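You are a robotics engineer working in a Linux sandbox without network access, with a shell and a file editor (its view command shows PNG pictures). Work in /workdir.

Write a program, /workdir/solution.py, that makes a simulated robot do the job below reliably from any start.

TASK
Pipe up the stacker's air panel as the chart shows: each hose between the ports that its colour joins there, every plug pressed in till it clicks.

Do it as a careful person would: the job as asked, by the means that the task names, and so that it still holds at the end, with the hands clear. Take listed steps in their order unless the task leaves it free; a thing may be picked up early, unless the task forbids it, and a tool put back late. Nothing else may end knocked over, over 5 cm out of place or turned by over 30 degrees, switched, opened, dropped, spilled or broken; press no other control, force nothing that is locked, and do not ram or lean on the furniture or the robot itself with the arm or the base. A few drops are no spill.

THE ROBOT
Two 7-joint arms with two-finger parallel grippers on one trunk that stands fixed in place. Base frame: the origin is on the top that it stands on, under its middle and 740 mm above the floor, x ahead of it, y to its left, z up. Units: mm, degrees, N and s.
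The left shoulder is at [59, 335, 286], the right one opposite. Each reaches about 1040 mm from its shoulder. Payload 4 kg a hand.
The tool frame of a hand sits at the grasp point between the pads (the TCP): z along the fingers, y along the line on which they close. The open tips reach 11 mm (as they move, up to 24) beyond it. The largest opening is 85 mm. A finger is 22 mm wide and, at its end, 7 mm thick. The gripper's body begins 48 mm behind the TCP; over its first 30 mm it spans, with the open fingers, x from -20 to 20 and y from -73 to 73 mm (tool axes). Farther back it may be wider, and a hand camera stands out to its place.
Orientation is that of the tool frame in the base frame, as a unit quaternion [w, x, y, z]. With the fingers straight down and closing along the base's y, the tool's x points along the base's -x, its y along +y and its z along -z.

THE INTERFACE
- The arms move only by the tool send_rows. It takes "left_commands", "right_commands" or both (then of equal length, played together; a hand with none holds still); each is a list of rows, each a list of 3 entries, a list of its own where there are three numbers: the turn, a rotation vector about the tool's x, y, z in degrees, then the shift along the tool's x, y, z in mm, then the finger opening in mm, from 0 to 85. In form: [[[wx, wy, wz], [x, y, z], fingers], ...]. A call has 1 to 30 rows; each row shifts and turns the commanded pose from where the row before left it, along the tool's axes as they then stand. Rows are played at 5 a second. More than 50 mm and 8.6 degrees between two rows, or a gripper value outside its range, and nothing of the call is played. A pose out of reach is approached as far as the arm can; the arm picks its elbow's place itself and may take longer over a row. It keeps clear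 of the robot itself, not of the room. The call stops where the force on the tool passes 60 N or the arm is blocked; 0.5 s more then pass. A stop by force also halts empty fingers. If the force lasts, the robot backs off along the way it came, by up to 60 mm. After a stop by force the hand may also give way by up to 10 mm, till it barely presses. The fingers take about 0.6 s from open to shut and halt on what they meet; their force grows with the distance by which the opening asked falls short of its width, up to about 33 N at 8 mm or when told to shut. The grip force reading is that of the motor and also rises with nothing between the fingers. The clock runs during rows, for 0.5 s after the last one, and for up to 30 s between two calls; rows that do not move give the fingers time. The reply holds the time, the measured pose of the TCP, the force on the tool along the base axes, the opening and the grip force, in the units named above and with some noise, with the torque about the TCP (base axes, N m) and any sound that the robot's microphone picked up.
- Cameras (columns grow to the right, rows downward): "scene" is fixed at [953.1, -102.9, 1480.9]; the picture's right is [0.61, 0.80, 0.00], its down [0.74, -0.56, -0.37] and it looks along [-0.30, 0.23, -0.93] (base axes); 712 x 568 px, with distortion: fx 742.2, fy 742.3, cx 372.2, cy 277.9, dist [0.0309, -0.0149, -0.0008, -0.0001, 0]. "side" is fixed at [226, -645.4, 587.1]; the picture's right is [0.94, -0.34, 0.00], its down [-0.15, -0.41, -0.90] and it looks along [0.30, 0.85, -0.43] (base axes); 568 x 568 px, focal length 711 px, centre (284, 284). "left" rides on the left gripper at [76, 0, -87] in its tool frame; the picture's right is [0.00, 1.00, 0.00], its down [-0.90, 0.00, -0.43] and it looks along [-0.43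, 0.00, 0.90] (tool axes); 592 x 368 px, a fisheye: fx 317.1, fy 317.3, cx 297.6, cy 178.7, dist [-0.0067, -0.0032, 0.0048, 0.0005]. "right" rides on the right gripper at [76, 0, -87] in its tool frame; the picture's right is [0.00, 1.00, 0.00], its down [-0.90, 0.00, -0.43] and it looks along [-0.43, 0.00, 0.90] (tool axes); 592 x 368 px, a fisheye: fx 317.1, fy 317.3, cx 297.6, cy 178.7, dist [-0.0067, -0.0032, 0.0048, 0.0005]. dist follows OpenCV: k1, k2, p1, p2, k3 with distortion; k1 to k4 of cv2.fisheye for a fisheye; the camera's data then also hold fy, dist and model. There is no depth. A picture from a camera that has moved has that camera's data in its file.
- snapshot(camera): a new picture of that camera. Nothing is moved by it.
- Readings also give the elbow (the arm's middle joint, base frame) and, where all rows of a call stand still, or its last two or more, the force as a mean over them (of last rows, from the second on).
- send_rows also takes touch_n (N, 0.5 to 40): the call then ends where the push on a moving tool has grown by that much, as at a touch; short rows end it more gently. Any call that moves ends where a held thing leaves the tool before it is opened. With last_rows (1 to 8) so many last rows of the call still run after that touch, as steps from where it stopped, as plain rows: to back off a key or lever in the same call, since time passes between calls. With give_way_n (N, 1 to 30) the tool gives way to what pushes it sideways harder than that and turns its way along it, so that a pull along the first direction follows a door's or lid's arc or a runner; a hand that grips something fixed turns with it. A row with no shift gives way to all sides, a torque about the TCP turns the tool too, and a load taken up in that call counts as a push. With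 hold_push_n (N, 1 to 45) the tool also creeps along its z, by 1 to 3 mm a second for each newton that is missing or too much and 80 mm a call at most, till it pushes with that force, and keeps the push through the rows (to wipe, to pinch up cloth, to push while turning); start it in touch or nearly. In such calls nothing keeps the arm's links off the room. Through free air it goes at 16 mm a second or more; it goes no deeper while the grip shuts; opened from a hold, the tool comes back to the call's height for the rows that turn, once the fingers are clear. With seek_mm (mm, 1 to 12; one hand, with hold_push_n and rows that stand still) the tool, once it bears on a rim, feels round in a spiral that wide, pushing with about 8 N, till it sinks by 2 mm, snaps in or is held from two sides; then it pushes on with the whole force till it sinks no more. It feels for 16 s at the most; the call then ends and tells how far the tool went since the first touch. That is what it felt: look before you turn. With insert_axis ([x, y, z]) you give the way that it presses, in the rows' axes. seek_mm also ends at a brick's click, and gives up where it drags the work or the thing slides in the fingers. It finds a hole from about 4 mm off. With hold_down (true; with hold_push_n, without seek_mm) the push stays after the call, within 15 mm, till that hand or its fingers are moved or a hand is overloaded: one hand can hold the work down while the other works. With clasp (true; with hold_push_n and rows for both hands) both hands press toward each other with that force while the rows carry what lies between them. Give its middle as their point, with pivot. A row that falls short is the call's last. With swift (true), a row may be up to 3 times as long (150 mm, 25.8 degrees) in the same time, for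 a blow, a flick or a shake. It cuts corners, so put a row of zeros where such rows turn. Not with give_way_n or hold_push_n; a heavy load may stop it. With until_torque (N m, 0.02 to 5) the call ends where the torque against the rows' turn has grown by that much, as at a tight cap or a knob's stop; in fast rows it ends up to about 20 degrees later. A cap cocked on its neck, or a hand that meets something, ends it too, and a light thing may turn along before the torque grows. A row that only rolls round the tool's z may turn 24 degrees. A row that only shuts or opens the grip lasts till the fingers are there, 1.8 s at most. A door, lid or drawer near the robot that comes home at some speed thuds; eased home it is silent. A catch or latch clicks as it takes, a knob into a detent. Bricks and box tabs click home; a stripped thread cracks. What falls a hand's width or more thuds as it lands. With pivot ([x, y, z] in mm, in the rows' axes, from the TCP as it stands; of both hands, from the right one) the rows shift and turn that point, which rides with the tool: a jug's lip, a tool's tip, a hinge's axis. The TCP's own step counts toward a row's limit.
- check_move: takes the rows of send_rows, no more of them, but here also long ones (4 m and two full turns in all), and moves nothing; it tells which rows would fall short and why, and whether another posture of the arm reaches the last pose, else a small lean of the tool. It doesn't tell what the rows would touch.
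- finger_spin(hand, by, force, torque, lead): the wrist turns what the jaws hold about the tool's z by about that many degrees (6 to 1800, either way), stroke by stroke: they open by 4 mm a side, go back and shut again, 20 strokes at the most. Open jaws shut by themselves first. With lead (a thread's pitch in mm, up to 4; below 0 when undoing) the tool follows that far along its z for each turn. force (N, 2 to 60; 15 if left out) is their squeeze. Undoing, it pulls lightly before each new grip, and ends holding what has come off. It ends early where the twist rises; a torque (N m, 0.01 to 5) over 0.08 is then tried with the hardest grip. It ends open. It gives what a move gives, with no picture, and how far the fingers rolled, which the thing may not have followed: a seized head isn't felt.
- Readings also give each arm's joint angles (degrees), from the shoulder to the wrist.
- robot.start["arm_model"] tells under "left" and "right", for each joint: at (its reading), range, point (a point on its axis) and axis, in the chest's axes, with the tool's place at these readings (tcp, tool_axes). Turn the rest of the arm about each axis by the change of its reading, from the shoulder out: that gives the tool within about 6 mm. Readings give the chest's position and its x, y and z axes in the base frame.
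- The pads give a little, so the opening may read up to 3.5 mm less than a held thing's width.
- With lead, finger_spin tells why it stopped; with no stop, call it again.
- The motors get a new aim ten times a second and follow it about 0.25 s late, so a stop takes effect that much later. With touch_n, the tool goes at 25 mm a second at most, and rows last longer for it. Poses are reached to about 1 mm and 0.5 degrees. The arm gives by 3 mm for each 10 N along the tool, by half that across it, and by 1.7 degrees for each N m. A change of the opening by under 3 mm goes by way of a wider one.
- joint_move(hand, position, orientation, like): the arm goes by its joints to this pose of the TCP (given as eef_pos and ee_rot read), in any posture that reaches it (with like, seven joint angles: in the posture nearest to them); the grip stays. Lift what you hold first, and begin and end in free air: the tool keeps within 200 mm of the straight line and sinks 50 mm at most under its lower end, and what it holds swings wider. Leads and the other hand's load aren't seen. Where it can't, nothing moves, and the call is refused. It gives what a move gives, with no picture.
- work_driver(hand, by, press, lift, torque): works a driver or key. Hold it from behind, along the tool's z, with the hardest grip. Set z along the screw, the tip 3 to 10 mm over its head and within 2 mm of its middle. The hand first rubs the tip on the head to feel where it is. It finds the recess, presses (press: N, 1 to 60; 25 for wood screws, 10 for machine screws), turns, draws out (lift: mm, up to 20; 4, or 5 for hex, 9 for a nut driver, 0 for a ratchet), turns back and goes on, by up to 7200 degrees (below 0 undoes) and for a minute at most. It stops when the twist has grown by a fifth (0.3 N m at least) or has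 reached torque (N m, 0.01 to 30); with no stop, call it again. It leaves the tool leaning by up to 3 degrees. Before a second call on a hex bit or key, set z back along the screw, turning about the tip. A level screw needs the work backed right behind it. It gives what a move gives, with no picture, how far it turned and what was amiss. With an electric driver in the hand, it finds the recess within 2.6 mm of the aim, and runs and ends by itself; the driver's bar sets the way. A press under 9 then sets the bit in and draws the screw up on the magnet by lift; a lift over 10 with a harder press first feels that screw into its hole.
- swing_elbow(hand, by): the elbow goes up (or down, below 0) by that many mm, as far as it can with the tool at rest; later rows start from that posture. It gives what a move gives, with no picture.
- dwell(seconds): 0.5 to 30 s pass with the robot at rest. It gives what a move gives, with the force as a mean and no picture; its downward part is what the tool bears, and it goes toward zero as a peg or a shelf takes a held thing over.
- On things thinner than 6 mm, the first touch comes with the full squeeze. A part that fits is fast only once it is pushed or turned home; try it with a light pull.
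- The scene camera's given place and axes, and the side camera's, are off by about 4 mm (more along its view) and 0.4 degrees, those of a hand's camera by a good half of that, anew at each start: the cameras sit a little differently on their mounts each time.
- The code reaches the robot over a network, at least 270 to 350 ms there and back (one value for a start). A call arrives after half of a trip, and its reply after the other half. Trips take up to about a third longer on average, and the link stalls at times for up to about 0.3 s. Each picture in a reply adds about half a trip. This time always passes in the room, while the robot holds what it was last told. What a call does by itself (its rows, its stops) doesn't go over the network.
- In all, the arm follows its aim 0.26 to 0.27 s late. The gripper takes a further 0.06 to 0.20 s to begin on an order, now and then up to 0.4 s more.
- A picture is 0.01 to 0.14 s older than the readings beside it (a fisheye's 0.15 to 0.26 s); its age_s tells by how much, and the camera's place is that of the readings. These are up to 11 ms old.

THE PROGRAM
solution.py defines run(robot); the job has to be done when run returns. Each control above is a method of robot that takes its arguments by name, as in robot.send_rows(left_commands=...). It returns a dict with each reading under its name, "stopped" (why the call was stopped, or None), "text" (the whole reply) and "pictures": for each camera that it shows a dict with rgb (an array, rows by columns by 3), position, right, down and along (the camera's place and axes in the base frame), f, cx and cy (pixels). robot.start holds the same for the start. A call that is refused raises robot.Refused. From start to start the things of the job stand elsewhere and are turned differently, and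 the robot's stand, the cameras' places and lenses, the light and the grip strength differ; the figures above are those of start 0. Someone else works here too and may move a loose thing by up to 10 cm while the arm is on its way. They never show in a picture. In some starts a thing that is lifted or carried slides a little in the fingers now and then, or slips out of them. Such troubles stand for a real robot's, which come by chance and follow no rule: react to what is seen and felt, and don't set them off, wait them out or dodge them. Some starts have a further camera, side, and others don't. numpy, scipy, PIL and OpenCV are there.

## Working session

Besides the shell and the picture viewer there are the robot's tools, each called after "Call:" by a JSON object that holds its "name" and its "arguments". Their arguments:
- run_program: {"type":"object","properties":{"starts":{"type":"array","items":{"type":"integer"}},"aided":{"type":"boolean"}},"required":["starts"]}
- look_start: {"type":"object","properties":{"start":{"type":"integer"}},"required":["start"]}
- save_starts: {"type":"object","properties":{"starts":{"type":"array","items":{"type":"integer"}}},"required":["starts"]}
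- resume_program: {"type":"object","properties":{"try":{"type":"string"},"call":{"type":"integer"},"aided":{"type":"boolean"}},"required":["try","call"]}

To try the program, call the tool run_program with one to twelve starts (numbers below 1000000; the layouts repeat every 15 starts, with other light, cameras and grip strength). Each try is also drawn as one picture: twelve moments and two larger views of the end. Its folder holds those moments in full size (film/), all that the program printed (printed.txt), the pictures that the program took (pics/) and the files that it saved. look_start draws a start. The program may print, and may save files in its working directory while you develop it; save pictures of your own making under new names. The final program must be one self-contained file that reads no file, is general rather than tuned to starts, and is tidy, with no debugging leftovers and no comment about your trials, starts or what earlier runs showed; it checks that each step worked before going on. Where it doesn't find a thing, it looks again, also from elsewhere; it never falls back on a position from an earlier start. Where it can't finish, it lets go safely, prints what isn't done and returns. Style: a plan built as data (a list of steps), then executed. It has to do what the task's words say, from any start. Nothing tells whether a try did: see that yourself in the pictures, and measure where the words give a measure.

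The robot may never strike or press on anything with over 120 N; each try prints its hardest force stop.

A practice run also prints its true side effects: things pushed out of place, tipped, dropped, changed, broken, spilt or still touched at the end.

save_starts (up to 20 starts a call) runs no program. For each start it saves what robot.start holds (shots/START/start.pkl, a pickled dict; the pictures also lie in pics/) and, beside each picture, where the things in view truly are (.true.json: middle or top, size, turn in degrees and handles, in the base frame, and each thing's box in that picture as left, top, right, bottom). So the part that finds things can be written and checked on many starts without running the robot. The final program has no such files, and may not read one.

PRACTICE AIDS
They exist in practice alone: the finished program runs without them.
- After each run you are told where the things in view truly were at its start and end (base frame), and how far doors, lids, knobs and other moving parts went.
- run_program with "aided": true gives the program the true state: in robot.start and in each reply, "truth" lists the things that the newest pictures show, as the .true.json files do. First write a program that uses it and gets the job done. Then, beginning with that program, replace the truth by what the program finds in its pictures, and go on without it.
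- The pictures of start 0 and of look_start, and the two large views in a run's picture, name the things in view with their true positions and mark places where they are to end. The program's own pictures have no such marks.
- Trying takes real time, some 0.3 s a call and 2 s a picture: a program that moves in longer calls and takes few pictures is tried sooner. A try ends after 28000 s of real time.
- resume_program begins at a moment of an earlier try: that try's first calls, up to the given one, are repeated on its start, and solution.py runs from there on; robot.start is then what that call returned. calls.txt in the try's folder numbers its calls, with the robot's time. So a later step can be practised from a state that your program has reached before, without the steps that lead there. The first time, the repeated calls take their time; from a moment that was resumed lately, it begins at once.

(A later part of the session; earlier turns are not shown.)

```bash
cd /workdir/dev; cat src/75_watch.py src/55_seek.py
```

```text
# ---------------------------------------------------------------- looking about

class Scout:
    """Keeps the room up to date with the cameras, using one hand at a time."""

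    def __init__(self, rig, room, pilot):
        self.rig, self.room, self.pilot = rig, room, pilot
        self.survey = Survey(room, rig.mounts)
        self.hand, self.surveyed = "left", set()
        self.views = []          # the hands' latest pictures
        self.readings = None     # the robot's, at the newest of these
        self.scene_panel = None  # where the scene camera puts the panel

    def look(self):
        """What the hand's camera shows from where it is."""
        if self.readings is not self.rig.now or self.views[-1].mount is not self.rig.mounts[self.hand]:
            self.views, self.readings = self.views[-7:] + [self.rig.look(self.hand)], self.rig.now
        return self.views[-1]

    def look_at(self, target, *sides, **rate):
        self.pilot.aim(self.hand, target, *sides, **rate)
        return self.look()

    def look_anew(self, target, distances, elevations, old):
        """Looks at a place from close by, past whatever could hide it, and from another side than in these pictures."""
        sights = [view.pose.p - target for view in old if view.shows(target) and norm(view.pose.p - target) < 400]

        def rate(tools):
            eyes = tools.points([HAND_EYE])[:, 0] - target
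            lines = target + unit(eyes)[:, None] * np.arange(24, 130, 12)[:, None]
            hidden = (12 * shortfall(self.room.bench_gap(lines - 10 * UP).min(-1).clip(0), 5)
                      + 2 * self.room.cloud().cost(lines, 2, 8).clip(0, 4) + 12 * unit(eyes)[:, 2] * (min(elevations) < 45))
            return norm(eyes) / 30 + hidden + sum(25 * shortfall(angle_between(eyes, sight), 70) for sight in sights)

        return self.look_at(target, distances, elevations, rate=rate)

    def scene(self):
        """A picture of the scene camera, which is set right by where the panel has been found to be."""
        view = self.rig.look("scene")
        if self.scene_panel is not None:
            view.mount.correction = view.given.inverse() * self.room.panel * self.scene_panel.inverse() * view.given
        return view

    def use(self, hand):
        """Goes on with this hand, the other one out of its way."""
        if hand != self.hand:
            self.pilot.park(self.hand)
            self.hand = hand
        if hand not in self.surveyed:
            self.survey_ports()

    # ---- the panel and the chart

    def find_panel(self):
        """With the scene camera; failing that, also with the hands' cameras while the arms stand elsewhere."""
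        room = self.room
        room.panel = self.scene_panel = find_panel(self.rig.look("scene"))
        for hand, aside in itertools.product(HANDS, (0, -220, 220)):
            if room.panel is None:
                self.pilot.stand_at(hand, self.rig.home[hand].shifted(np.array([[0, aside, 200], [-80, aside, 150]])))
                self.scene_panel = find_panel(self.rig.look("scene"))
                room.panel = self.scene_panel or find_panel(self.rig.look(hand))
        if room.panel is None:
            raise Setback("the panel isn't in view")
        room.claim(room.panel.points([(x, y, 0) for x in PANEL_BLOCKS[0, :2] for y in PANEL_BLOCKS[0, 2:4]]))
        self.hand = min(HANDS, key=lambda hand: norm(self.rig.arms[hand].shoulder - room.panel.p))
        self.pilot.park(other_hand(self.hand))

    @staticmethod
    def unlike(views):
        """A cost for tool poses that are turned like those of these pictures."""
        return lambda tools: sum(8 * shortfall(norm(turn_of(view.tool.R.T @ tools.R)), 130) for view in views)

    def read_chart(self):
        """Finds the chart and learns from it which ports each colour joins."""
        room, colours = self.room, {}
        for attempt in range(6):
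            target = room.panel.points([0, 350, 130]) if room.chart is None else room.chart.points([0, 70, 125])
            front = bearing(-room.panel.R[:, 1]) + np.array([-30, 0, 30])
            view = self.look_at(target, [360 + 25 * attempt], [45, 55], front, rate=self.unlike(self.views))
            chart = find_chart(view, norm(view.pose.p - target))
            if chart is not None:
                room.chart = chart
                colours.update(read_chart(view, chart))
            for colour, hose in room.hoses.items():
                hose.ports = [port for port in colours if colours[port] == colour]
            if all(len(hose.ports) == 2 for hose in room.hoses.values()):
                room.claim(room.chart.points([[-CHART_HALF_WIDTH, 0, 0], [CHART_HALF_WIDTH, 0, 0]]))
                return
        raise Setback("the chart can't be read")

    def survey_ports(self):
        """Looks at the ports from several sides, to learn the panel's pose and how the hand's camera sits."""
        taken, count = [], 0
        for attempt in range(7):
            shift, distance = [(0, 270), (-70, 210), (70, 210)][attempt % 3]
            view = self.look_at(self.room.panel.points(PANEL_MIDDLE + [shift, 0, 0]), [distance, distance + 60, distance + 120],
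                                [55, 70, 85], range(0, 360, 45), rate=self.unlike(taken))
            taken.append(view)
            count += self.survey.add(view, 7 if count else 14) >= 2
            if count >= 3:
                break
        if not count:
            raise Setback("the ports can't be made out")
        self.surveyed.add(self.hand)

    def gaping(self, view, plug):
        """Whether a picture shows the open mouth of the port in which this plug should sit."""
        mouth = self.room.port(plug.port)
        sight = view.pose.p - mouth
        return (view.shows(mouth + 9 * heading(np.arange(0, 360, 60))).all() and norm(sight) < 400
                and 0.3 < unit(sight)[2] < 0.87 and find_mouth(view, mouth, 2.0) is not None
                and view.sample(view.layer(plug.colour), plug.at(np.arange(-9, 4))).mean() < 0.4)

    def check_ports(self):
        """Looks till each seated plug has been seen in its port, and notes those that are out or may be unlatched."""
        doubted, gone, views = [plug for hose in self.room.hoses.values() for plug in hose.seated], [], []
        pops, self.rig.pops = self.rig.pops, 0
        for attempt in range(8):
            if not doubted:
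                break
            near = [plug.middle for plug in doubted if norm(plug.middle - doubted[attempt % len(doubted)].middle) < 210]
            with contextlib.suppress(Unreachable):
                views.append(view := self.look_anew(np.mean(near, 0), [270, 320, 370], [38, 50], views))
                gone += [plug for plug in doubted if self.gaping(view, plug)]
                doubted = [plug for plug in doubted if plug not in gone
                           and plug_match(view, plug.colour, plug.at(np.array([-1.0, 1.0])), np.array([-UP, -UP])).max() < 0.22]
        lost = gone + doubted
        for hose in self.room.hoses.values():
            for plug in hose.seated:
                plug.tugged |= pops > len(lost) or any(other in lost for other in hose.seated)
            hose.plugs = [plug for plug in hose.plugs if plug not in lost]

    # ---- the hoses

    def find_hoses(self):
        """Notes where the hoses lie, as far as the pictures show it."""
        room, scene = self.room, self.scene()
        for colour, hose in room.hoses.items():
            spotted = spot_lying(scene, colour, room.may_hold_plug, 4)
            for view in self.views:
                spotted += [settle([view], plug, room) for plug in spot_lying(view, colour, room.may_hold_plug) if plug.match > 0.35]
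            support = {plug: plug.match + 0.5 * sum(other.match ** 2 for other in spotted if norm(other.middle - plug.middle) < 14)
                       + 0.3 * bool(plug.views) for plug in spotted if plug.match > 0.42}
            hose.plugs = apart(sorted(support, key=support.get, reverse=True))[:2]
            if len(hose.plugs) == 2:
                fit_sway([scene], hose)
            room.claim(hose.beads()[:, :3])

    def refresh(self, hose, dismissed=()):
        """Brings a hose's loose plugs up to date with what the hand sees, and returns those that it sees."""
        view, room = self.look(), self.room
        if any(view in plug.views for plug in hose.loose):
            return [plug for plug in hose.loose if view in plug.views]

        def allowed(points):
            free = [norm(points - plug.middle) > 18 for plug in [*hose.seated, *dismissed]]
            near = [norm(points - plug.middle) < 0.8 * HOSE_LENGTH for plug in hose.seated]
            return np.all([room.may_hold_plug(points), points[..., 2] > -25, *free, *near], 0)

        fresh, known = spot(view, hose.colour, room, allowed), []
        for plug, anchor in itertools.product(fresh, hose.seated):
            plug.match *= 1 - 0.35 * ramp(norm(plug.middle - anchor.middle), 110, 200)
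        for plug in hose.loose:
            if view.shows(plug.at(np.array([-10, 10]))).all() and norm(plug.middle - view.pose.p) < 420:
                plug = follow_up(view, plug, fresh, room) or replace(plug, match=0.6 * plug.match)
            known.append(plug)
        seen = distinct([plug for plug in known + fresh if view in plug.views and plug.match > 0.36], view)
        plugs = sorted(seen + [plug for plug in known if view not in plug.views and plug.match > 0.3], key=lambda plug: -plug.match)
        if hose.seated and len(self.views) > 1 and not any(map(certain, plugs[:1])):
            sought = seek(self.views[-5:], hose.seated[0], allowed)
            if sought and (certain(sought) or sought.match > max([0.5] + [plug.match - 0.15 for plug in plugs])):
                plugs.insert(0, sought)
        hose.plugs = apart(hose.seated + plugs)[:2]
        return [plug for plug in hose.loose if view in plug.views]

    def leads(self, hose):
        """The places at which to seek a hose's loose plugs, the likeliest first."""
        room = self.room
        if hose.seated:
            anchor = hose.seated[0].middle
            for first in (0, 45):
                yield from [anchor] * 4 + list(anchor + 130 * heading(np.arange(first, 360, 90)) - 20 * UP)
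            return
        for _ in range(2):
            plugs = apart(distinct(spot_lying(scene := self.scene(), hose.colour, room.may_hold_plug, 4), scene), 120)
            yield from (plug.middle for plug in plugs[:2] if plug.match > 0.4)
            yield room.panel.points(PANEL_MIDDLE)
            self.pilot.park(self.hand)
        x, y = grid([-330, 270, -30, -520, 440], [-50, 170, 350])
        places = room.panel.points(np.stack([x, y, 0 * x + SLEEVE_RADIUS], -1))
        yield from places[room.may_hold_plug(places) & (room.outside(places) < 150)]

    def locate(self, hose):
        """Looks till one of a hose's loose plugs is known for certain, and the other one if it is near."""
        leads, dismissed, looked, close_looks, looked_round = self.leads(hose), [], [], 0, False
        for _ in range(24):
            sure = [plug for plug in self.refresh(hose, dismissed) if certain(plug)]
            if sure and (len(hose.seated + sure) == 2 or close_looks >= 2 or close_looks and all(p.flat for p in hose.loose)):
                if len(hose.plugs) == 1 and not looked_round:
                    looked_round = True
                    with contextlib.suppress(Unreachable):
                        self.look_anew(sure[0].at(-70), [370, 430], [60, 80], ())
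                    continue
                if not hose.seated:
                    self.room.claim(hose.beads()[:, :3])
                return
            if close_looks >= 4:
                dismissed, hose.plugs, close_looks = dismissed[-2:] + hose.loose, hose.seated, 0
            looked = looked[-3:] + [self.look()]
            if hose.loose:
                plug, close_looks = hose.loose[0], close_looks + 1
                target = np.mean([p.middle for p in hose.loose if norm(p.middle - plug.middle) < 130], 0)
                sides = [170, 220, 280], [55, 75] if plug.lying else [30, 42, 55]
            else:
                target, sides = next(leads, None), ([280, 340], [32, 44, 56] if hose.seated else [60, 80])
                if target is None:
                    break
            with contextlib.suppress(Unreachable):
                self.look_anew(target, *sides, looked)
        raise Stuck(f"no loose {hose.colour} plug can be made out")

    def partner(self, colour, held, low, high):
        """The other plug of a hose that is held here, if the hand sees it beside that between these heights; else None."""
        def allowed(points):
            return (np.abs(norm((points - held)[..., :2]) - 90) < 60) & (points[..., 2] > low) & (points[..., 2] < high)

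        return next((plug for plug in spot(self.look(), colour, self.room, allowed) if plug.match > 0.45), None)

    def hanging(self, colour, held):
        """That plug once it has stopped swinging in the air, or None."""
        plug = None
        for look, wait in enumerate((3, 1, 1, 2, 2)):
            self.rig.call("dwell", seconds=wait)
            before, plug = plug, self.partner(colour, held, held[2] - 200, held[2] - 60)
            if look and (plug is before or plug and before and abs(wrap(bearing(plug.middle - held) - bearing(before.middle - held))) < 12):
                break
        return plug

# ---------------------------------------------------------------- seeking a plug among look-alikes, in several pictures at once

SURFACE = np.array(  # on sleeve, ferrule and hose: radius, angle from the side that faces the camera, place along the plug
    [(SLEEVE_RADIUS, angle, along) for angle in (-50, 50, 0) for along in (-11, -4.5, 2.5, 9)]
    + [(5, 0, -17.5), (5, 0, -21), (HOSE_RADIUS, 0, -25.5), (HOSE_RADIUS, 0, -29)], float)


def pattern_match(view, colour, middles, axes):
    """How well a picture shows an even sleeve, a bright ferrule and a hose at these places: up to 1, and 0 if hidden."""
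    axes, eye = axes[:, None], unit(view.pose.p - middles)[:, None]
    side = unit(np.cross(axes, eye))
    near, gap = np.cross(side, axes), 1.1 + 1.2 * view.pixel_size(middles)[:, None, None]
    radius, angle, along = SURFACE.T[..., None]
    tail = np.array([[-28.0], [-34.0]]) * axes
    parts = [along * axes + radius * (np.cos(np.radians(angle)) * near + np.sin(np.radians(angle)) * side),
             along[:8] * axes + np.sign(angle[:8]) * (SLEEVE_RADIUS + gap) * side,
             SLEEVE_HALF * axes + SLEEVE_RADIUS * near + gap * np.cross(eye, side),
             tail, tail + (HOSE_RADIUS + gap) * side, tail - (HOSE_RADIUS + gap) * side]
    values = view.sample(view.layer(colour) + 2 * view.free, middles[:, None] + np.concatenate(parts, 1)) - 2
    sleeve, ferrule, root, beside, beyond, hose, left, right = np.split(values, [12, 14, 16, 24, 25, 27, 29], 1)
    level = np.median(sleeve, 1)[:, None]
    signs = [ramp(sleeve, 0.25, 0.55) - ramp(np.abs(sleeve - level), 0, 0.25), ramp(sleeve[:, :8] - beside, 0, 0.25),
             0.2 * ramp(sleeve[:, 11:] - beyond, 0, 0.25), 0.5 * ramp(level - ferrule, 0.05, 0.4),
             0.5 * ramp(root - ferrule[:, 1:], 0.05, 0.4), 0.6 * (ramp(hose - np.maximum(left, right), 0.03, 0.3) - ramp(hose, 0.5, 0.2))]
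    return (values.min(1) > -0.001) * np.maximum(-0.33, (sum(sign.mean(1) for sign in signs) - 2) / 1.8)


def hose_ends(view, colour):
    """How much each pixel looks like the place where a hose enters a bright ferrule with a sleeve behind it."""
    if (colour, "ends") not in view.layers:
        padded, best = np.pad(view.layer(colour), 50), np.zeros_like(view.free)
        for scale, angle in zip(*grid([0.8, 1.15, 1.65, 2.3], np.radians(np.arange(0, 360, 15)))):
            places = scale * np.exp(1j * angle) * np.array([-3.5, -8, -12, -9 + 6j, -9 - 6j, 2.5, 14 + 4j, 14 - 4j, 19])
            values = [padded[50 + y:, 50 + x:][:best.shape[0], :best.shape[1]] for x, y in np.rint([places.real, places.imag]).astype(int).T]
            hose, sleeve = np.min(values[:3], 0), np.min(values[6:], 0)
            ridge = np.minimum(2 * hose - values[3] - values[4], 3 * (hose - np.maximum(values[3], values[4])) + 0.25)
            best = np.maximum(best, np.minimum(np.minimum(hose, sleeve) - values[5], ridge))
        view.layers[colour, "ends"] = cv2.dilate(ramp(best, 0.05, 0.4), np.ones((3, 3), np.uint8))
    return view.layers[colour, "ends"]


def seek(views, anchor, allowed):
    """The loose plug near this seated one that the pictures together speak for most, with those that bear it out; or None."""
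    colour, span, root = anchor.colour, np.arange(-170, 171, 2.5), SLEEVE_HALF + FERRULE_LENGTH

    def matches(middles, axes):
        return np.array([pattern_match(view, colour, middles, axes)
                         * (norm(np.cross(anchor.middle - middles, unit(middles - view.pose.p))) > 9) for view in views])

    def score(middles, axes):
        return matches(middles, axes).sum(0)

    ends = np.stack(grid(span + anchor.middle[0], span + anchor.middle[1], np.arange(6, 125, 2.5)), -1)
    ends = ends[norm(ends - anchor.at(-root)) > 12]
    ends = ends[np.argsort(-sum(view.sample(hose_ends(view, colour), ends) for view in views))[:1500]]
    axes = leaning((0, 1), (14, 6), (28, 12), (44, 14), (62, 14), (85, 16))
    middles = ends[:, None] + (root - 1) * axes
    i, j = np.nonzero(allowed(middles))
    guesses = [Plug(colour, middles[i[k], j[k]], axes[j[k]]) for k in np.argsort(-score(middles[i, j], axes[j]))[:200]] if len(i) else []
    plugs = sorted((refine(score, guess, [3, 3, 3, 8, 8]) for guess in apart(guesses, 9)[:8]), key=lambda plug: -plug.match)
    if not plugs or plugs[0].match < 1:
        return None
    plug, rival = plugs[0], max((other.match for other in plugs if norm(other.middle - plugs[0].middle) > 12), default=0)
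    plug.views = [view for view, match in zip(views, matches(plug.middle[None], plug.axis[None])[:, 0]) if match > 0.3]
    plug.match = min(1, 0.45 + 0.3 * (plug.match - max(rival, 0.9)))
    fit = measure(plug.views, plug) if len(plug.views) > 1 else plug
    if norm(fit.middle - plug.middle) < 5 and angle_between(fit.axis, plug.axis) < 8:
        plug.middle, plug.axis = (plug.middle + fit.middle) / 2, unit(plug.axis + fit.axis)
    return plug
```

```bash
cd /workdir/dev; cat src/40_view.py src/50_plugs.py
```

```text
# ---------------------------------------------------------------- pictures

class Mount:
    """What is learnt about one camera: how it really sits, and the colour it gives the bench."""

    def __init__(self, spread):
        self.spread = np.array(spread, float)
        self.tints = []
        self.learn(np.zeros(6))

    def learn(self, error):
        self.error, self.correction = error, small_pose(error)


class View:
    """One picture with the geometry of its camera."""

    def __init__(self, picture, mount, tool=None, opening=None):
        self.mount, self.tool, self.opening = mount, tool, opening
        u, _, v = np.linalg.svd(np.array([picture["right"], picture["down"], picture["along"]], float).T)
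        self.given = Pose(np.array(picture["position"], float), u @ v)
        self.f = np.array([picture["f"], picture.get("fy", picture["f"])], float)
        self.centre = np.array([picture["cx"], picture["cy"]], float)
        self.k = np.array(picture.get("dist", np.zeros(5)), float)
        self.fisheye = picture.get("model") == "fisheye"
        rgb = np.asarray(picture["rgb"], np.float32)
        self.rgb = rgb / self._bench_colour(rgb)
        self.layers = {}
        self.free = self._past_fingers()

    def _bench_colour(self, rgb):
        pixels = rgb[::3, ::3].reshape(-1, 3) + 1
        grey = pixels.mean(1)
        pale = np.ptp(pixels, axis=1) < 0.4 * grey
        low, high = np.percentile(grey[pale], (60, 95))
        colour = np.median(pixels[pale & (grey >= low) & (grey <= high)], 0)
        self.mount.tints.append(colour / colour.mean())
        return (np.median(self.mount.tints, 0) * colour.mean()).astype(np.float32)

    def _past_fingers(self):
        """One where the picture shows the room, zero where it shows the hand that carries the camera."""
        free = np.ones(self.rgb.shape[:2], np.float32)
        if self.tool is not None:
            h, tip = self.opening / 2, finger_reach(self.opening)
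            parts = ([(11, h, tip), (11, h + 8, tip), (11, h, tip - 38), (11, h + 15, tip - 38), (11, h + 12, tip - 14)],
                     [(20, h + 2, tip - 40), (14, h + 38, tip - 48), (14, h / 2 + 56, -84), (20, 6, -84)],
                     [(30, 0, -70), (30, 30, -70), (30, 0, -80), (30, 30, -80)])
            for corners, side in itertools.product(parts, (1, -1)):
                points = self.tool.points([(x * s, y * side, z) for x, y, z in corners for s in (1, -1)])
                cv2.fillConvexPoly(free, cv2.convexHull(self.project(points).round().astype(np.int32)), 0)
        return free

    @property
    def pose(self):
        return self.given * self.mount.correction

    def _distort(self, n):
        k, x, y = self.k, n[..., :1], n[..., 1:]
        r2 = x * x + y * y
        if self.fisheye:
            return n * (1 + r2 * (k[0] + r2 * (k[1] + r2 * (k[2] + r2 * k[3]))))
        skew = np.concatenate([2 * k[2] * x * y + k[3] * (r2 + 2 * x * x), k[2] * (r2 + 2 * y * y) + 2 * k[3] * x * y], -1)
        return n * (1 + r2 * (k[0] + r2 * (k[1] + r2 * k[4]))) + skew

    def project(self, points, pose=None):
        c = (pose or self.pose).local(points)
        if self.fisheye:
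            r = np.hypot(c[..., :1], c[..., 1:2]) + 1e-9
            n = c[..., :2] / r * np.minimum(np.arctan2(r, c[..., 2:]), 1.6)
        else:
            n = np.clip(c[..., :2] / np.maximum(c[..., 2:], 1), -1.5, 1.5)
        return self._distort(n) * self.f + self.centre

    def rays(self, pixels):
        seen = (np.asarray(pixels, float) - self.centre) / self.f
        n = seen.copy()
        for _ in range(6):
            n += seen - self._distort(n)
        r = norm(n)[..., None] + 1e-9
        c = np.concatenate([n * np.sin(r) / r, np.cos(r)] if self.fisheye else [n, np.ones_like(r)], -1)
        return unit(c) @ self.pose.R.T

    def on_level(self, pixels, z):
        """Where these pixels' rays meet the level z."""
        rays, eye = self.rays(pixels), self.pose.p
        return eye + rays * (z - eye[2]) / np.minimum(rays[..., 2:], -1e-3)

    def shows(self, points):
        return self.sample(self.free, points) > 0.99

    def sample(self, layer, points):
        """The layer's values at the places where these points show."""
        return values_at(layer, self.project(points))

    def pixel_size(self, points):
        """How many mm a pixel spans at these points."""
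        return norm(points - self.given.p) / self.f[0]

    def layer(self, colour):
        """How much each pixel looks like this colour, from 0 to 1."""
        if colour not in self.layers:
            self.layers[colour] = likeness(self.rgb, colour) * self.free
        return self.layers[colour]


def values_at(layer, pixels, blend=cv2.INTER_LINEAR):
    """A layer's values at these pixels; zero outside the picture."""
    flat = pixels.astype(np.float32).reshape(-1, 2)
    values = cv2.remap(layer, np.resize(flat, (-(-len(flat) // 1024), 1024, 2)), None, blend)
    return values.reshape((-1,) + layer.shape[2:])[:len(flat)].reshape(pixels.shape[:-1] + layer.shape[2:])


def likeness(rgb, colour):
    """For colours given as shares of the bench's colour."""
    r, g, b = np.moveaxis(rgb, -1, 0)
    top = rgb.max(-1) + 0.06
    if colour == "blue":
        return ramp((b - np.maximum(r, g)) / top, 0.10, 0.40)
    if colour == "green":
        return ramp((g - r) / top, 0.12, 0.42) * ramp((g - b) / top, 0.0, 0.10)
    if colour == "red":
        return ramp((r - np.maximum(g, b)) / top, 0.15, 0.55) * ramp((g - b) / top, 0.22, 0.12)
    if colour == "black":
        return ramp(np.log(top), -0.1, -2.1) * ramp(np.ptp(rgb, axis=-1) / top, 0.45, 0.25)
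    golden = ramp((np.minimum(r, g) - b) / top, 0.12, 0.52)
    if colour == "yellow":
        return golden * ramp(g / (r + 0.01), 0.76, 0.86)
    return golden * ramp(g / (r + 0.01), 0.50, 0.62)


def contrast(colour, inside, outside):
    """How well two likenesses fit a thing of this colour against something else; a shadow is half black."""
    if colour == "black":
        return ramp(inside, 0.15, 0.35) * np.clip(5 * (inside - outside), -1, 1)
    return inside - outside


def blobs(layer, smallest, largest):
    """The middles of the patches in a layer whose area in pixels lies between these."""
    _, _, stats, middles = cv2.connectedComponentsWithStats((layer > 0.5).astype(np.uint8))
    area = stats[1:, cv2.CC_STAT_AREA]
    return middles[1:][(area >= smallest) & (area <= largest)]


def peaks(layer, radius, least, most=60):
    """The pixels, strongest first, at which a layer shows a round patch of about this radius."""
    patch = cv2.GaussianBlur(layer, (0, 0), 0.6 * radius) - cv2.GaussianBlur(layer, (0, 0), 1.5 * radius)
    size = 2 * int(np.ceil(radius)) + 1
    rows, cols = np.nonzero((patch >= cv2.dilate(patch, np.ones((size, size), np.uint8))) & (patch > least))
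    return np.stack([cols, rows], -1)[np.argsort(-patch[rows, cols])[:most]].astype(float)


# ---------------------------------------------------------------- finding the plugs

def plug_match(view, colour, middles, axes):
    """How well plugs at these places explain a picture, up to about 1; what is hidden counts for nothing."""
    sight = unit(middles - view.pose.p)
    facing = dot(sight, axes)[:, None, None]
    side = unit(np.cross(axes, sight))[:, None]
    depth = np.cross(axes[:, None], side)
    ahead = np.cross(sight[:, None], side)
    step = np.maximum(1.3, 1.1 * view.pixel_size(middles))[:, None, None]

    # Six parts of four pairs of points each, one point on the plug's colour and one off it: the sleeve's
    # two sides, its two ends where nipple and ferrule leave them free, the hose, and the sleeve's middle.
    across, along = (v[:, None] for v in grid([-1.0, 1.0], [-9.5, -3.0, 3.0, 9.5]))
    outline, outward = [along * axes[:, None] + SLEEVE_RADIUS * across * side], [across * side]
    end, across = (v[:, None] for v in grid([-1.0, 1.0], [-0.78, -0.65, 0.65, 0.78]))
    bulge = end * np.sqrt(1 - across ** 2) * np.sign(facing)
    outline.append(end * SLEEVE_HALF * axes[:, None] + SLEEVE_RADIUS * (across * side + bulge * depth))
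    outward.append(end * ahead)
    outline, outward = np.concatenate(outline, 1), np.concatenate(outward, 1)
    along, across = (v[:, None] for v in grid([-28.0, -35.0], [-1.0, 1.0]))
    hose, flank = along * axes[:, None], across * (HOSE_RADIUS + 2.5 + step) * side
    core = np.array([[-8.0], [-3.0], [3.0], [8.0]]) * axes[:, None]
    front = np.array([[21.0], [25.0], [29.0], [33.0]]) * axes[:, None]
    inside = np.concatenate([outline - step * outward, hose, core], 1)
    outside = np.concatenate([outline + step * outward, hose + flank, front], 1)
    values = view.sample(view.layer(colour) + 2 * view.free, middles[:, None] + np.stack([inside, outside]))
    seen = (values.min(0) >= 1.999).reshape(-1, 6, 4)
    parts = (contrast(colour, *(values - 2)).reshape(-1, 6, 4) * seen).sum(-1) / 4
    share = seen.mean(-1)
    worst = np.where(share > 0.4, parts / np.maximum(share, 0.4), 1).min(-1)
    return 0.65 * parts.mean(-1) + 0.35 * worst * share.mean(-1)


def trail(view, plug):
    """How clearly a picture shows a hose that leaves the plug, from 0 to 1; what is hidden counts for half."""
    root, back = view.project(plug.at(np.array([-23.0, -24.0]))) @ [1, 1j]
    size = view.pixel_size(plug.middle)
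    stretch = np.clip(abs(back - root) * size, 0.6, 1.0) / size
    lean, bend = (v[:, None] for v in grid(np.radians(np.arange(-24, 25, 8)), np.radians(np.arange(-10, 11, 2))))
    course = np.exp(1j * (np.angle(back - root) + lean + bend * np.arange(12)))
    flank = 1j * course * ((HOSE_RADIUS + 3) / size + 1)
    points = root + 5 * stretch * np.cumsum(course, 1) + np.array([0, 1, -1])[:, None, None] * flank
    values = values_at(view.layer(plug.colour) + 2 * view.free, np.stack([points.real, points.imag], -1)) - 2
    ridge = contrast(plug.colour, values[0], values[1:].max(0)).clip(0, 0.7) / 0.7
    return np.where(values.min(0) > -0.001, ridge, 0.5).mean(1).max()


def refine(score, plug, spread):
    """The plug near this one with the highest score, which becomes its match."""
    R = frame(plug.axis, UP if plug.lying else [1, 0, 0])

    def unpack(x):
        return plug.middle + x[..., :3], unit(np.insert(np.radians(x[..., 3:]), 2, 1.0, -1) @ R.T)

    x, match = anneal(lambda x: score(*unpack(x)), np.zeros(5), spread, 8, 72)
    return Plug(plug.colour, *unpack(x), match)


def distinct(plugs, view, gap=11.0):
    """The best matching plugs first, without those that show in the same place as a better one."""
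    kept = []
    for plug in sorted(plugs, key=lambda p: -p.match):
        sight = plug.middle - view.pose.p
        if all(norm(np.cross(sight, unit(other.middle - view.pose.p))) > gap for other in kept):
            kept.append(plug)
    return kept


def likeliest(view, colour, middles, axes, most):
    """Those of these plugs that a picture bears out best."""
    match = plug_match(view, colour, middles, axes)
    plugs = distinct([Plug(colour, middles[i], axes[i], match[i]) for i in np.argsort(-match)[:600]], view)[:5 * most]
    return sorted(plugs, key=lambda plug: -plug.match - 0.6 * trail(view, plug))[:most]


def spot_lying(view, colour, allowed, most=3):
    """The plugs that seem to lie flat on the bench in a picture, at allowed places."""
    size = abs(view.pose.p[2]) / view.f[0] * 1.15
    middles = view.on_level(peaks(view.layer(colour), SLEEVE_RADIUS / size, 0.06, 150), SLEEVE_RADIUS)
    middles = middles[allowed(middles)]
    if not len(middles):
        return []
    index, yaw, along = grid(np.arange(len(middles)), np.arange(0, 360, 15), [-4, 0, 4])
    plugs = likeliest(view, colour, middles[index] + along[:, None] * heading(yaw), heading(yaw), most)
    return [refine(functools.partial(plug_match, view, colour), plug, [3, 3, 1e-6, 1e-6, 8]) for plug in plugs]


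def leaning(*rings):
    """Axes in rings round the downward one, each ring given by its angle from that and its number of axes."""
    return np.concatenate([heading(np.arange(n) * 360 / n) * np.sin(np.radians(angle)) - UP * np.cos(np.radians(angle))
                           for angle, n in rings])


def spot_anywhere(view, colour, allowed, most=3):
    """The plugs, at any height and slope, that a picture seems to show at allowed places."""
    middles = []
    for radius in (7, 11, 17):
        places = view.pose.p + view.rays(peaks(view.layer(colour), radius, 0.06, 300))[:, None] * np.geomspace(95, 460, 13)[:, None]
        middles.append(places[allowed(places)][:250])
    middles = np.concatenate(middles)
    if not len(middles):
        return []
    axes = leaning((0, 1), (18, 6), (42, 10), (66, 14), (90, 20), (118, 12), (150, 6))
    i, j = grid(np.arange(len(middles)), np.arange(len(axes)))
    return [refine(functools.partial(plug_match, view, colour), plug, [5, 5, 5, 14, 14])
            for plug in likeliest(view, colour, middles[i], axes[j], most)]


def spot(view, colour, room, allowed):
    """The plugs that a hand's picture shows at allowed places, measured, the clearest first."""
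    guesses = spot_lying(view, colour, allowed) + spot_anywhere(view, colour, allowed)
    plugs = [settle([view], plug, room) for plug in guesses if plug.match > 0.35]
    return distinct([plug for plug in plugs if allowed(plug.middle[None])[0]], view)


def settle(views, plug, room):
    """Measures a plug; as lying flat on the bench or the plate unless the pictures tell otherwise."""
    eye = views[-1].pose.p
    sight = unit(plug.middle - eye)
    best = measure(views, plug)
    if len(views) == 1:
        mirrored = Plug(plug.colour, best.middle, best.axis - 2 * (best.axis @ sight) * sight)
        best = min(best, measure(views, mirrored), key=lambda fit: fit.misfit + 25 * fit.axis[2] ** 2 * (1 - fit.axis[2] ** 2))
    if best.middle[2] < 35 and sight[2] < -0.2:
        level = SLEEVE_RADIUS + min(room.ground(best.middle), PANEL_BLOCKS[0, 4])
        middle = best.middle + (len(views) == 1) * sight * (level - best.middle[2]) / sight[2]
        flat = measure(views, Plug(plug.colour, middle, unit(best.axis - sight * best.axis[2] / sight[2])), level)
        if flat.misfit < best.misfit + 18:
            return flat
    return best


def follow_up(view, known, fresh, room):
    """A known plug measured anew with one more picture, in which these plugs were spotted; None if it isn't there."""
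    sight = view.pose.p - known.middle
    views = [old for old in known.views if angle_between(old.pose.p - known.middle, sight) > 15][-2:] + [view]
    starts = [known] + [plug for plug in fresh if norm(plug.middle - known.middle) < 25]
    fits = [fit for fit in (settle(views, start, room) for start in starts) if fit.agreed]
    if not fits and certain(known) and any(norm(np.cross(plug.middle - known.middle, unit(sight))) < 4 for plug in starts[1:]):
        return replace(known, views=views)
    return min(fits, key=lambda fit: fit.misfit, default=None)


def certain(plug):
    """Whether a plug is known well enough to reach for it: seen lying flat, or from two sides."""
    sights = np.array([view.pose.p - plug.middle for view in plug.views]).reshape(-1, 3)
    spread = angle_between(sights[:, None], sights).max(initial=0)
    return plug.match > CLEAR_MATCH and (spread > 28 or plug.flat and norm(sights).min() < 330)


def fit_sway(views, hose):
    """Bends the model of a hose between its two plugs to where the pictures show it."""
    layers = [cv2.GaussianBlur(view.layer(hose.colour), (0, 0), 1.5)
              - cv2.GaussianBlur(view.layer(hose.colour), (0, 0), 3.0 / view.pixel_size(hose.plugs[0].middle) + 4)
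              for view in views]

    def score(x):
        curves = hose_curves(*hose.plugs, x.reshape(-1, 2, 3))
        match = [view.sample(layer, curves).clip(0, 0.3).mean(-1) for view, layer in zip(views, layers)]
        return np.mean(match, 0) / 0.3 - 0.05 * (x ** 2).mean(-1) / 50 ** 2

    hose.sway = anneal(score, np.zeros(6), [45, 45, 5] * 2, 10, 240)[0].reshape(2, 3)
```

```bash
cd /workdir/dev; cat src/60_rig.py src/65_route.py
```

```text
# ---------------------------------------------------------------- driving the robot

class Rig:
    """The robot's controls and its latest readings."""

    def __init__(self, robot):
        self.robot, self.now = robot, robot.start
        chest = Pose(np.array(self.now["chest position"]), np.array(self.now["chest axes"]).T)
        self.arms = {hand: Arm(self.now["arm_model"][hand], chest) for hand in HANDS}
        self.mounts = {hand: Mount([2.5, 2.5, 4.0, 0.3, 0.3, 0.3]) for hand in HANDS}
        self.mounts["scene"] = Mount([6.0] * 3 + [0.5] * 3)
        self.opening = {hand: 85.0 for hand in HANDS}
        self.home = {hand: self.pose(hand) for hand in HANDS}
        self.snaps = self.pops = 0  # how often a plug was heard to latch, and to be pulled out

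    def call(self, control, **arguments):
        try:
            self.now = getattr(self.robot, control)(**arguments)
        except self.robot.Refused as refusal:
            raise Refusal(f"{control} was refused: {refusal}") from refusal
        heard = str(self.now.get("heard", ""))
        self.snaps += "snap" in heard or "click" in heard
        self.pops += heard.count("pop")
        return self.now["stopped"]

    def pose(self, hand):
        w, x, y, z = self.now[hand + "_ee_rot"]
        return Pose(np.array(self.now[hand + "_eef_pos"]), Rotation.from_quat([x, y, z, w]).as_matrix())

    def joints(self, hand):
        return np.array(self.now[hand + "_joint angles"])

    def width(self, hand):
        return self.now[hand + "_grip_width"]

    def force(self, hand):
        return np.array(self.now.get(hand + "_mean force", self.now[hand + "_contact_force"]))

    def look(self, camera):
        picture = self.robot.snapshot(camera=camera)["pictures"][camera]
        hand = (self.pose(camera), self.width(camera)) if camera in HANDS else ()
        return View(picture, self.mounts[camera], *hand)

    def move(self, hand, *goals, mm=25.0, degrees=6.0, opening=None, **options):
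        """Takes the tool straight from goal to goal; returns why it was stopped, or None."""
        if opening is not None:
            self.opening[hand] = float(opening)
        way = steps_through([self.pose(hand), *goals], mm, degrees)
        steps = way[:-1].inverse() * way[1:]
        rows = [[w.tolist(), s.tolist(), self.opening[hand]] for w, s in zip(turn_of(steps.R), steps.p)]
        for first in range(0, len(rows), 30):
            stopped = self.call("send_rows", **{hand + "_commands": rows[first:first + 30]}, **options)
            if stopped:
                return stopped
        return "it fell short" if norm(self.pose(hand).p - goals[-1].p) > 12 else None

    def stay(self, hand, rows=1, opening=None, shift=(0, 0, 0), **options):
        """Rows that leave the tool where it is but for a small shift, to work the fingers or to press."""
        if opening is not None:
            self.opening[hand] = float(opening)
        shifts = [(self.pose(hand).R.T @ shift).tolist()] + [[0, 0, 0]] * (rows - 1)
        return self.call("send_rows", **{hand + "_commands": [[[0, 0, 0], s, self.opening[hand]] for s in shifts]}, **options)

    def press(self, hand, push, seek=None):
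        """Presses straight down, feeling round for a hole this far or else yielding to what pushes sideways."""
        options = {"seek_mm": seek} if seek else {"shift": 0.25 * self.force(hand).clip(-10, 10) * [1, 1, 0]}
        self.stay(hand, 4, hold_push_n=push, insert_axis=(self.pose(hand).R.T @ -UP).tolist(), **options)

    def swing(self, hand, q, goal=None, halvings=2):
        """Takes the arm by its joints to this posture, in parts or by rows if need be; tells whether it has it."""
        arm, start = self.arms[hand], self.joints(hand)
        goal = goal or arm.chain(q)[2]
        x, y, z, w = Rotation.from_matrix(goal.R).as_quat()
        try:
            stopped = self.call("joint_move", hand=hand, position=goal.p.tolist(), orientation=[w, x, y, z], like=q.tolist())
        except Refusal:
            span = np.abs(q - start).max()
            if halvings and span > 25:
                return self.swing(hand, arm.between(start, q), None, halvings - 1) and self.swing(hand, q, goal, halvings - 1)
            tools = arm.chain(line(start, q, int(span / 8) + 2))[2]
            stopped = self.move(hand, *(tools[i] for i in range(1, len(tools.p) - 1)), goal)
        if stopped:
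            raise Setback(f"the {hand} arm was stopped on its way: {stopped}")
        return np.abs(self.joints(hand) - q).max() < 20


# ---------------------------------------------------------------- getting about

BLOCKED = 1000.0  # costs are in seconds' worth; this one means that it can't be done
CLEAR = 15.0  # the clearance from the hoses beyond which the hand may move without feeling its way
LEAST_SPARE = 14.0  # of an arm's reach
CLUTTER_HEIGHT = 80.0  # left free for whatever lies about outside the work area


class Pilot:
    """Moves one arm at a time through the room without hitting anything."""

    def __init__(self, rig, room):
        self.rig, self.room = rig, room

    def take_stock(self, hand=None, carried=None):
        """Makes obstacles of the robot, of the other arm if a hand is named, and of all hoses not carried."""
        capsules = [(0 * UP, 900 * UP, 28), (np.array([-60.0, 0, 60]), 60 * UP, 70)]
        for arm in self.rig.arms.values():
            capsules += [(arm.shoulder * [1, 1, 0], arm.shoulder - 60 * UP, 48),
                         (arm.shoulder - 40 * UP, arm.shoulder, 72)]
        if hand is not None:
            places, _, tool = self.rig.arms[other_hand(hand)].chain(self.rig.joints(other_hand(hand)))
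            capsules += [(places[1], places[3], 100), (places[3], places[5], 100), (places[5], tool.p, 130)]
        self.room.robot, self.cloud = capsules, self.room.cloud(carried)

    def link_gaps(self, hand, q):
        """How near the arm's links come to hard things, the links' centres and the tool's pose."""
        arm = self.rig.arms[hand]
        links, root, tool = arm.links(q)
        hard = (np.minimum(self.room.far_gap(links), links[..., 2] - 70) - arm.LINK_RADII).min(-1)
        own = np.min([norm(tool.backed(back).p[..., None, :] - links[..., :2, :]).min(-1) for back in (0, 100, 200)], 0)
        if self.room.chart is not None:
            hard = np.minimum(hard, 8 + 3 * (self.room.chart_gap(root).min(-1) - arm.ROOT_RADIUS))
        return np.minimum(hard, own - 150), links, tool

    def posture_cost(self, hand, q, hoses=True):
        """The cost of working in these postures."""
        arm = self.rig.arms[hand]
        hard, links, _ = self.link_gaps(hand, q)
        margin = arm.margin(q)
        cost = 5 * shortfall(margin, 28) + 6 * shortfall(hard, 50) + BLOCKED * ((hard < 8) | (margin < 3))
        return cost + (2 * self.cloud.cost(links, arm.LINK_RADII, 25) if hoses else 0)

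    def trace(self, hand, q, poses):
        """Follows the straight way through the poses from each posture: where it ends, and its worst cost."""
        way, cost = steps_through(poses, 35, 12), np.zeros(len(q))
        for goal in (way[i] for i in range(len(way.p))):
            q, reached = self.rig.arms[hand].follow(q, goal)
            cost = np.maximum(cost, self.posture_cost(hand, q) + BLOCKED * ~reached)
        return q, cost

    def _hazard(self, hand, q, load=None):
        """For postures on the way: the gap to hard things and a cost for coming near hoses."""
        hard, links, tool = self.link_gaps(hand, q)
        spheres = hand_spheres(max(self.rig.width(hand), 16))
        points = tool.points(spheres[:, :3])
        clutter = CLUTTER_HEIGHT * ramp(self.room.outside(tool.p), 20, 120)[..., None]
        gaps = np.min([self.room.bench_gap(points), self.room.far_gap(points), points[..., 2] - clutter], 0) - spheres[:, 3]
        soft = np.maximum(self.cloud.cost(points, spheres[:, 3], 35), self.cloud.cost(links, Arm.LINK_RADII, 35))
        soft += snag_cost(self.cloud.clearance(tool) - CLEAR - 6)
        return np.minimum(hard, gaps.min(-1)), soft + (0 if load is None else load(tool))

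    def _rate(self, hand, routes, load):
        """The cost of routes that go by the joints from posture to posture."""
        legs = np.diff(routes, axis=1)
        seconds = np.abs(legs).max(-1) / 19
        share = np.linspace(0, 1, int(np.clip(3 * seconds.max(), 8, 24)))[:, None]
        hard, soft = self._hazard(hand, routes[:, :-1, None] + share * legs[:, :, None], load)
        least = np.minimum(18, np.minimum(hard[:, 0, 0], hard[:, -1, -1]) - 3)
        cost = (1.3 + seconds * (1 + (8 * soft + 6 * shortfall(hard, 50)).mean(-1))).sum(-1) + 10 * soft.max((1, 2))
        return cost + BLOCKED * (hard.min((1, 2)) < least)

    def _detours(self, hand, start, end):
        """Sets of routes that go up and over, and then ever wider at random."""
        arm = self.rig.arms[hand]
        share, lift = grid([0, 0.25, 0.5, 0.75, 1], [50, 110, 180, 260])
        via = start + share[:, None] * (end - start)
        tools = arm.chain(via)[2]
        inward = unit((arm.shoulder - tools.p) * [1, 1, 0]) * ramp(norm(tools.p - arm.shoulder), 600, 900)[:, None]
        for part in (0.35, 0.7, 1.0):
            via = arm.follow(via, tools.shifted(part * lift[:, None] * (UP + 0.6 * inward)))[0]
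        yield via[:, None]
        first, second = grid(np.arange(8), np.arange(12, 20))
        yield np.stack([via[first], via[second]], 1)
        for stops, spread in ((1, 15), (2, 15), (2, 30), (3, 35)):
            shares = np.sort(RNG.beta(*[(2, 0.6, 0.8)[stops - 1]] * 2, (40, stops)), axis=1)[..., None]
            scatter = spread * RNG.standard_normal((40, stops, 7)) * [0.5, 0.3, 0.5, 0.6, 1, 1, 1]
            via = start + shares * (end - start) + scatter
            via[..., 1] -= np.sign(via[..., 1]) * RNG.uniform(5, 35, (40, 1))
            yield via

    def route(self, hand, start, end, load=None):
        """The cheapest way found between two postures: its cost and the postures to pass."""
        arm = self.rig.arms[hand]
        best = np.array([start, end])
        best_cost = self._rate(hand, best[None], load)[0]
        for effort, via in enumerate(self._detours(hand, start, end)):
            if best_cost < np.abs(end - start).max() / 19 + 5 + 3 * effort:
                break
            via = np.clip(via, np.maximum(arm.low + 6, [-999, -999, -999, 22, -999, -999, -999]), arm.high - 6)
            via[..., 5] = np.copysign(np.maximum(np.abs(via[..., 5]), 12), via[..., 5])
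            routes = np.concatenate([np.tile(start, (len(via), 1, 1)), via, np.tile(end, (len(via), 1, 1))], 1)
            costs = self._rate(hand, routes, load)
            if costs.min() < best_cost:
                best, best_cost = routes[costs.argmin()], costs.min()
        return best_cost, best

    def _legs(self, hand, start, end):
        """Splits a move by the joints into parts in which the tool strays little."""
        places = self.rig.arms[hand].chain(line(start, end, 15))[2].p
        strays = capsule_gap(places, places[0], places[-1] + 1e-3, 0).max()
        sinks = min(places[0, 2], places[-1, 2]) - places[:, 2].min()
        if strays < 150 and sinks < 35:
            return [end]
        middle = Arm.between(start, end)
        return self._legs(hand, start, middle) + self._legs(hand, middle, end)

    def travel_time(self, hand, q):
        return np.abs(q - self.rig.joints(hand)).max(-1) / 19

    def _choose(self, hand, postures, costs, load):
        """The index of the posture for which its own cost and that of the way there are least, and that way."""
        start = self.rig.joints(hand)
        floor = costs + self.travel_time(hand, postures)
        index = np.argsort(floor)[:min(24, np.sum(costs < BLOCKED))]
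        if not len(index):
            raise Unreachable(f"the {hand} arm can't get there")
        direct = self._rate(hand, np.stack([np.tile(start, (len(index), 1)), postures[index]], 1), load)
        best = (BLOCKED, None, None)
        for i in index[np.argsort(floor[index] + np.minimum(direct / 4, 12))][:5]:
            if best[0] > floor[i] + 8:
                cost, way = self.route(hand, start, postures[i], load)
                best = min(best, (cost + costs[i], i, way), key=lambda found: found[0])
        if best[0] >= BLOCKED:
            raise Unreachable(f"no free way for the {hand} arm")
        return best[1:]

    def travel(self, hand, postures, costs, goals=None, load=None):
        """Goes to the best of these postures, anew from where the arm is whenever it strays from the way."""
        if load is None and self.cloud.clearance(self.rig.pose(hand)) < 0:
            self.back_off(hand)
        for _ in range(4):
            i, way = self._choose(hand, postures, costs, load)
            *stops, end = (q for a, b in itertools.pairwise(way) for q in self._legs(hand, a, b))
            if all(self._leg(hand, q) for q in stops) and self._leg(hand, end, goals and goals[i]):
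                return
        raise Setback(f"the {hand} arm doesn't keep to its way")

    def _leg(self, hand, q, goal=None):
        """One move by the joints; if something stops it, the arm goes back rather than pull at it."""
        start = self.rig.joints(hand)
        try:
            return self.rig.swing(hand, q, goal)
        except Setback:
            with contextlib.suppress(Setback):
                self.rig.swing(hand, start)
            if self.rig.opening[hand] > 0:
                self.back_off(hand)
            raise

    def exits(self, hand, tool, cloud):
        """Straight ways from between the hoses out into the open: where each ends, and its cost."""
        back, ahead = -tool.R[:, 2], tool.R[:, 0]
        for cost, way in ((0, back), (0.7, back + 0.6 * ahead), (1.5, back + 1.5 * UP), (3, UP), (5, UP - 0.3 * back)):
            poses = tool.shifted(np.arange(10, 251, 20)[:, None] * unit(way))
            clearance = cloud.clearance(poses)
            in_reach = self.rig.arms[hand].spare(poses) > LEAST_SPARE + 3
            last = 3 + np.where(in_reach, np.minimum(clearance, CLEAR), -np.inf)[3:].argmax()
            cost += snag_cost(clearance[1:last + 1].min()) + 4 * shortfall(clearance[last], CLEAR) + last / 6
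            yield poses[last], cost + BLOCKED * (unit(way)[2] < 0.2)

    def back_off(self, hand):
        """Feels the open hand's way out into the open, trying another way where it meets something."""
        tool, q = self.rig.pose(hand), self.rig.joints(hand)
        self.take_stock(hand)
        rated = []
        for goal, cost in self.exits(hand, tool, self.cloud):
            end, strain = self.trace(hand, q[None], [tool, goal])
            rated.append((cost + strain[0] + 20 * shortfall(self._hazard(hand, end)[0][0], 20), goal))
        for _, goal in sorted(rated, key=lambda found: found[0])[:4]:
            self.rig.move(hand, goal, mm=10, touch_n=7)
            if norm(self.rig.pose(hand).p - goal.p) < 15:
                return
            self.rig.move(hand, tool.toward(self.rig.pose(hand), 0.25), mm=10, touch_n=10)

    def stand_at(self, hand, tools, costs=0.0):
        """Takes the empty hand to the handiest of these poses that is well clear of everything."""
        self.take_stock(hand)
        costs = costs + BLOCKED * (self.cloud.clearance(tools) < CLEAR)
        index, q = self.rig.arms[hand].postures(tools, 10)
        if not len(q):
            raise Unreachable(f"the {hand} arm can't get there")
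        costs = costs[index] + 3 * shortfall(self.rig.arms[hand].margin(q), 30)
        keep = np.argsort(costs + self.travel_time(hand, q))[:400]
        hard, soft = self._hazard(hand, q[keep])
        self.travel(hand, q[keep], costs[keep] + 40 * soft + 6 * shortfall(hard, 60) + BLOCKED * (hard < 22))

    def aim(self, hand, target, distances, elevations, azimuths=range(0, 360, 30), rate=None):
        """Points the hand's camera at the target, from the handiest of these sides."""
        distance, elevation, azimuth, roll = grid(distances, elevations, azimuths, np.arange(0, 360, 45))
        out = heading(azimuth) * np.cos(np.radians(elevation))[:, None] + UP * np.sin(np.radians(elevation))[:, None]
        eyes = Pose(target + distance[:, None] * out, frame(-out, heading(azimuth + 90)) @ spin(UP, roll))
        tools = eyes * Pose(HAND_EYE, frame(HAND_GAZE, [0, 1, 0])).inverse()
        tools = tools[(tools.R[:, 2, 2] < -0.25) & (tools.p[:, 2] > 60)]
        self.stand_at(hand, tools, 0.0 if rate is None else rate(tools))

    def park(self, hand):
        """Takes the hand up and out on its own side, away from the panel and the other arm."""
        shoulder = self.rig.arms[hand].shoulder
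        outward, height, twist = grid(np.arange(10, 71, 15), [400, 480, 560], np.arange(0, 360, 60))
        tools = Pose(shoulder * [1, 1, 0] + 430 * heading(np.sign(shoulder[1]) * outward) + height[:, None] * UP,
                     frame(-UP, heading(twist)))
        beside_panel = shoulder[1] * self.room.panel.p[1] > 0
        self.stand_at(hand, tools, np.abs(outward - (55 if beside_panel else 25)) / 6 + np.abs(height - 480) / 100)
```

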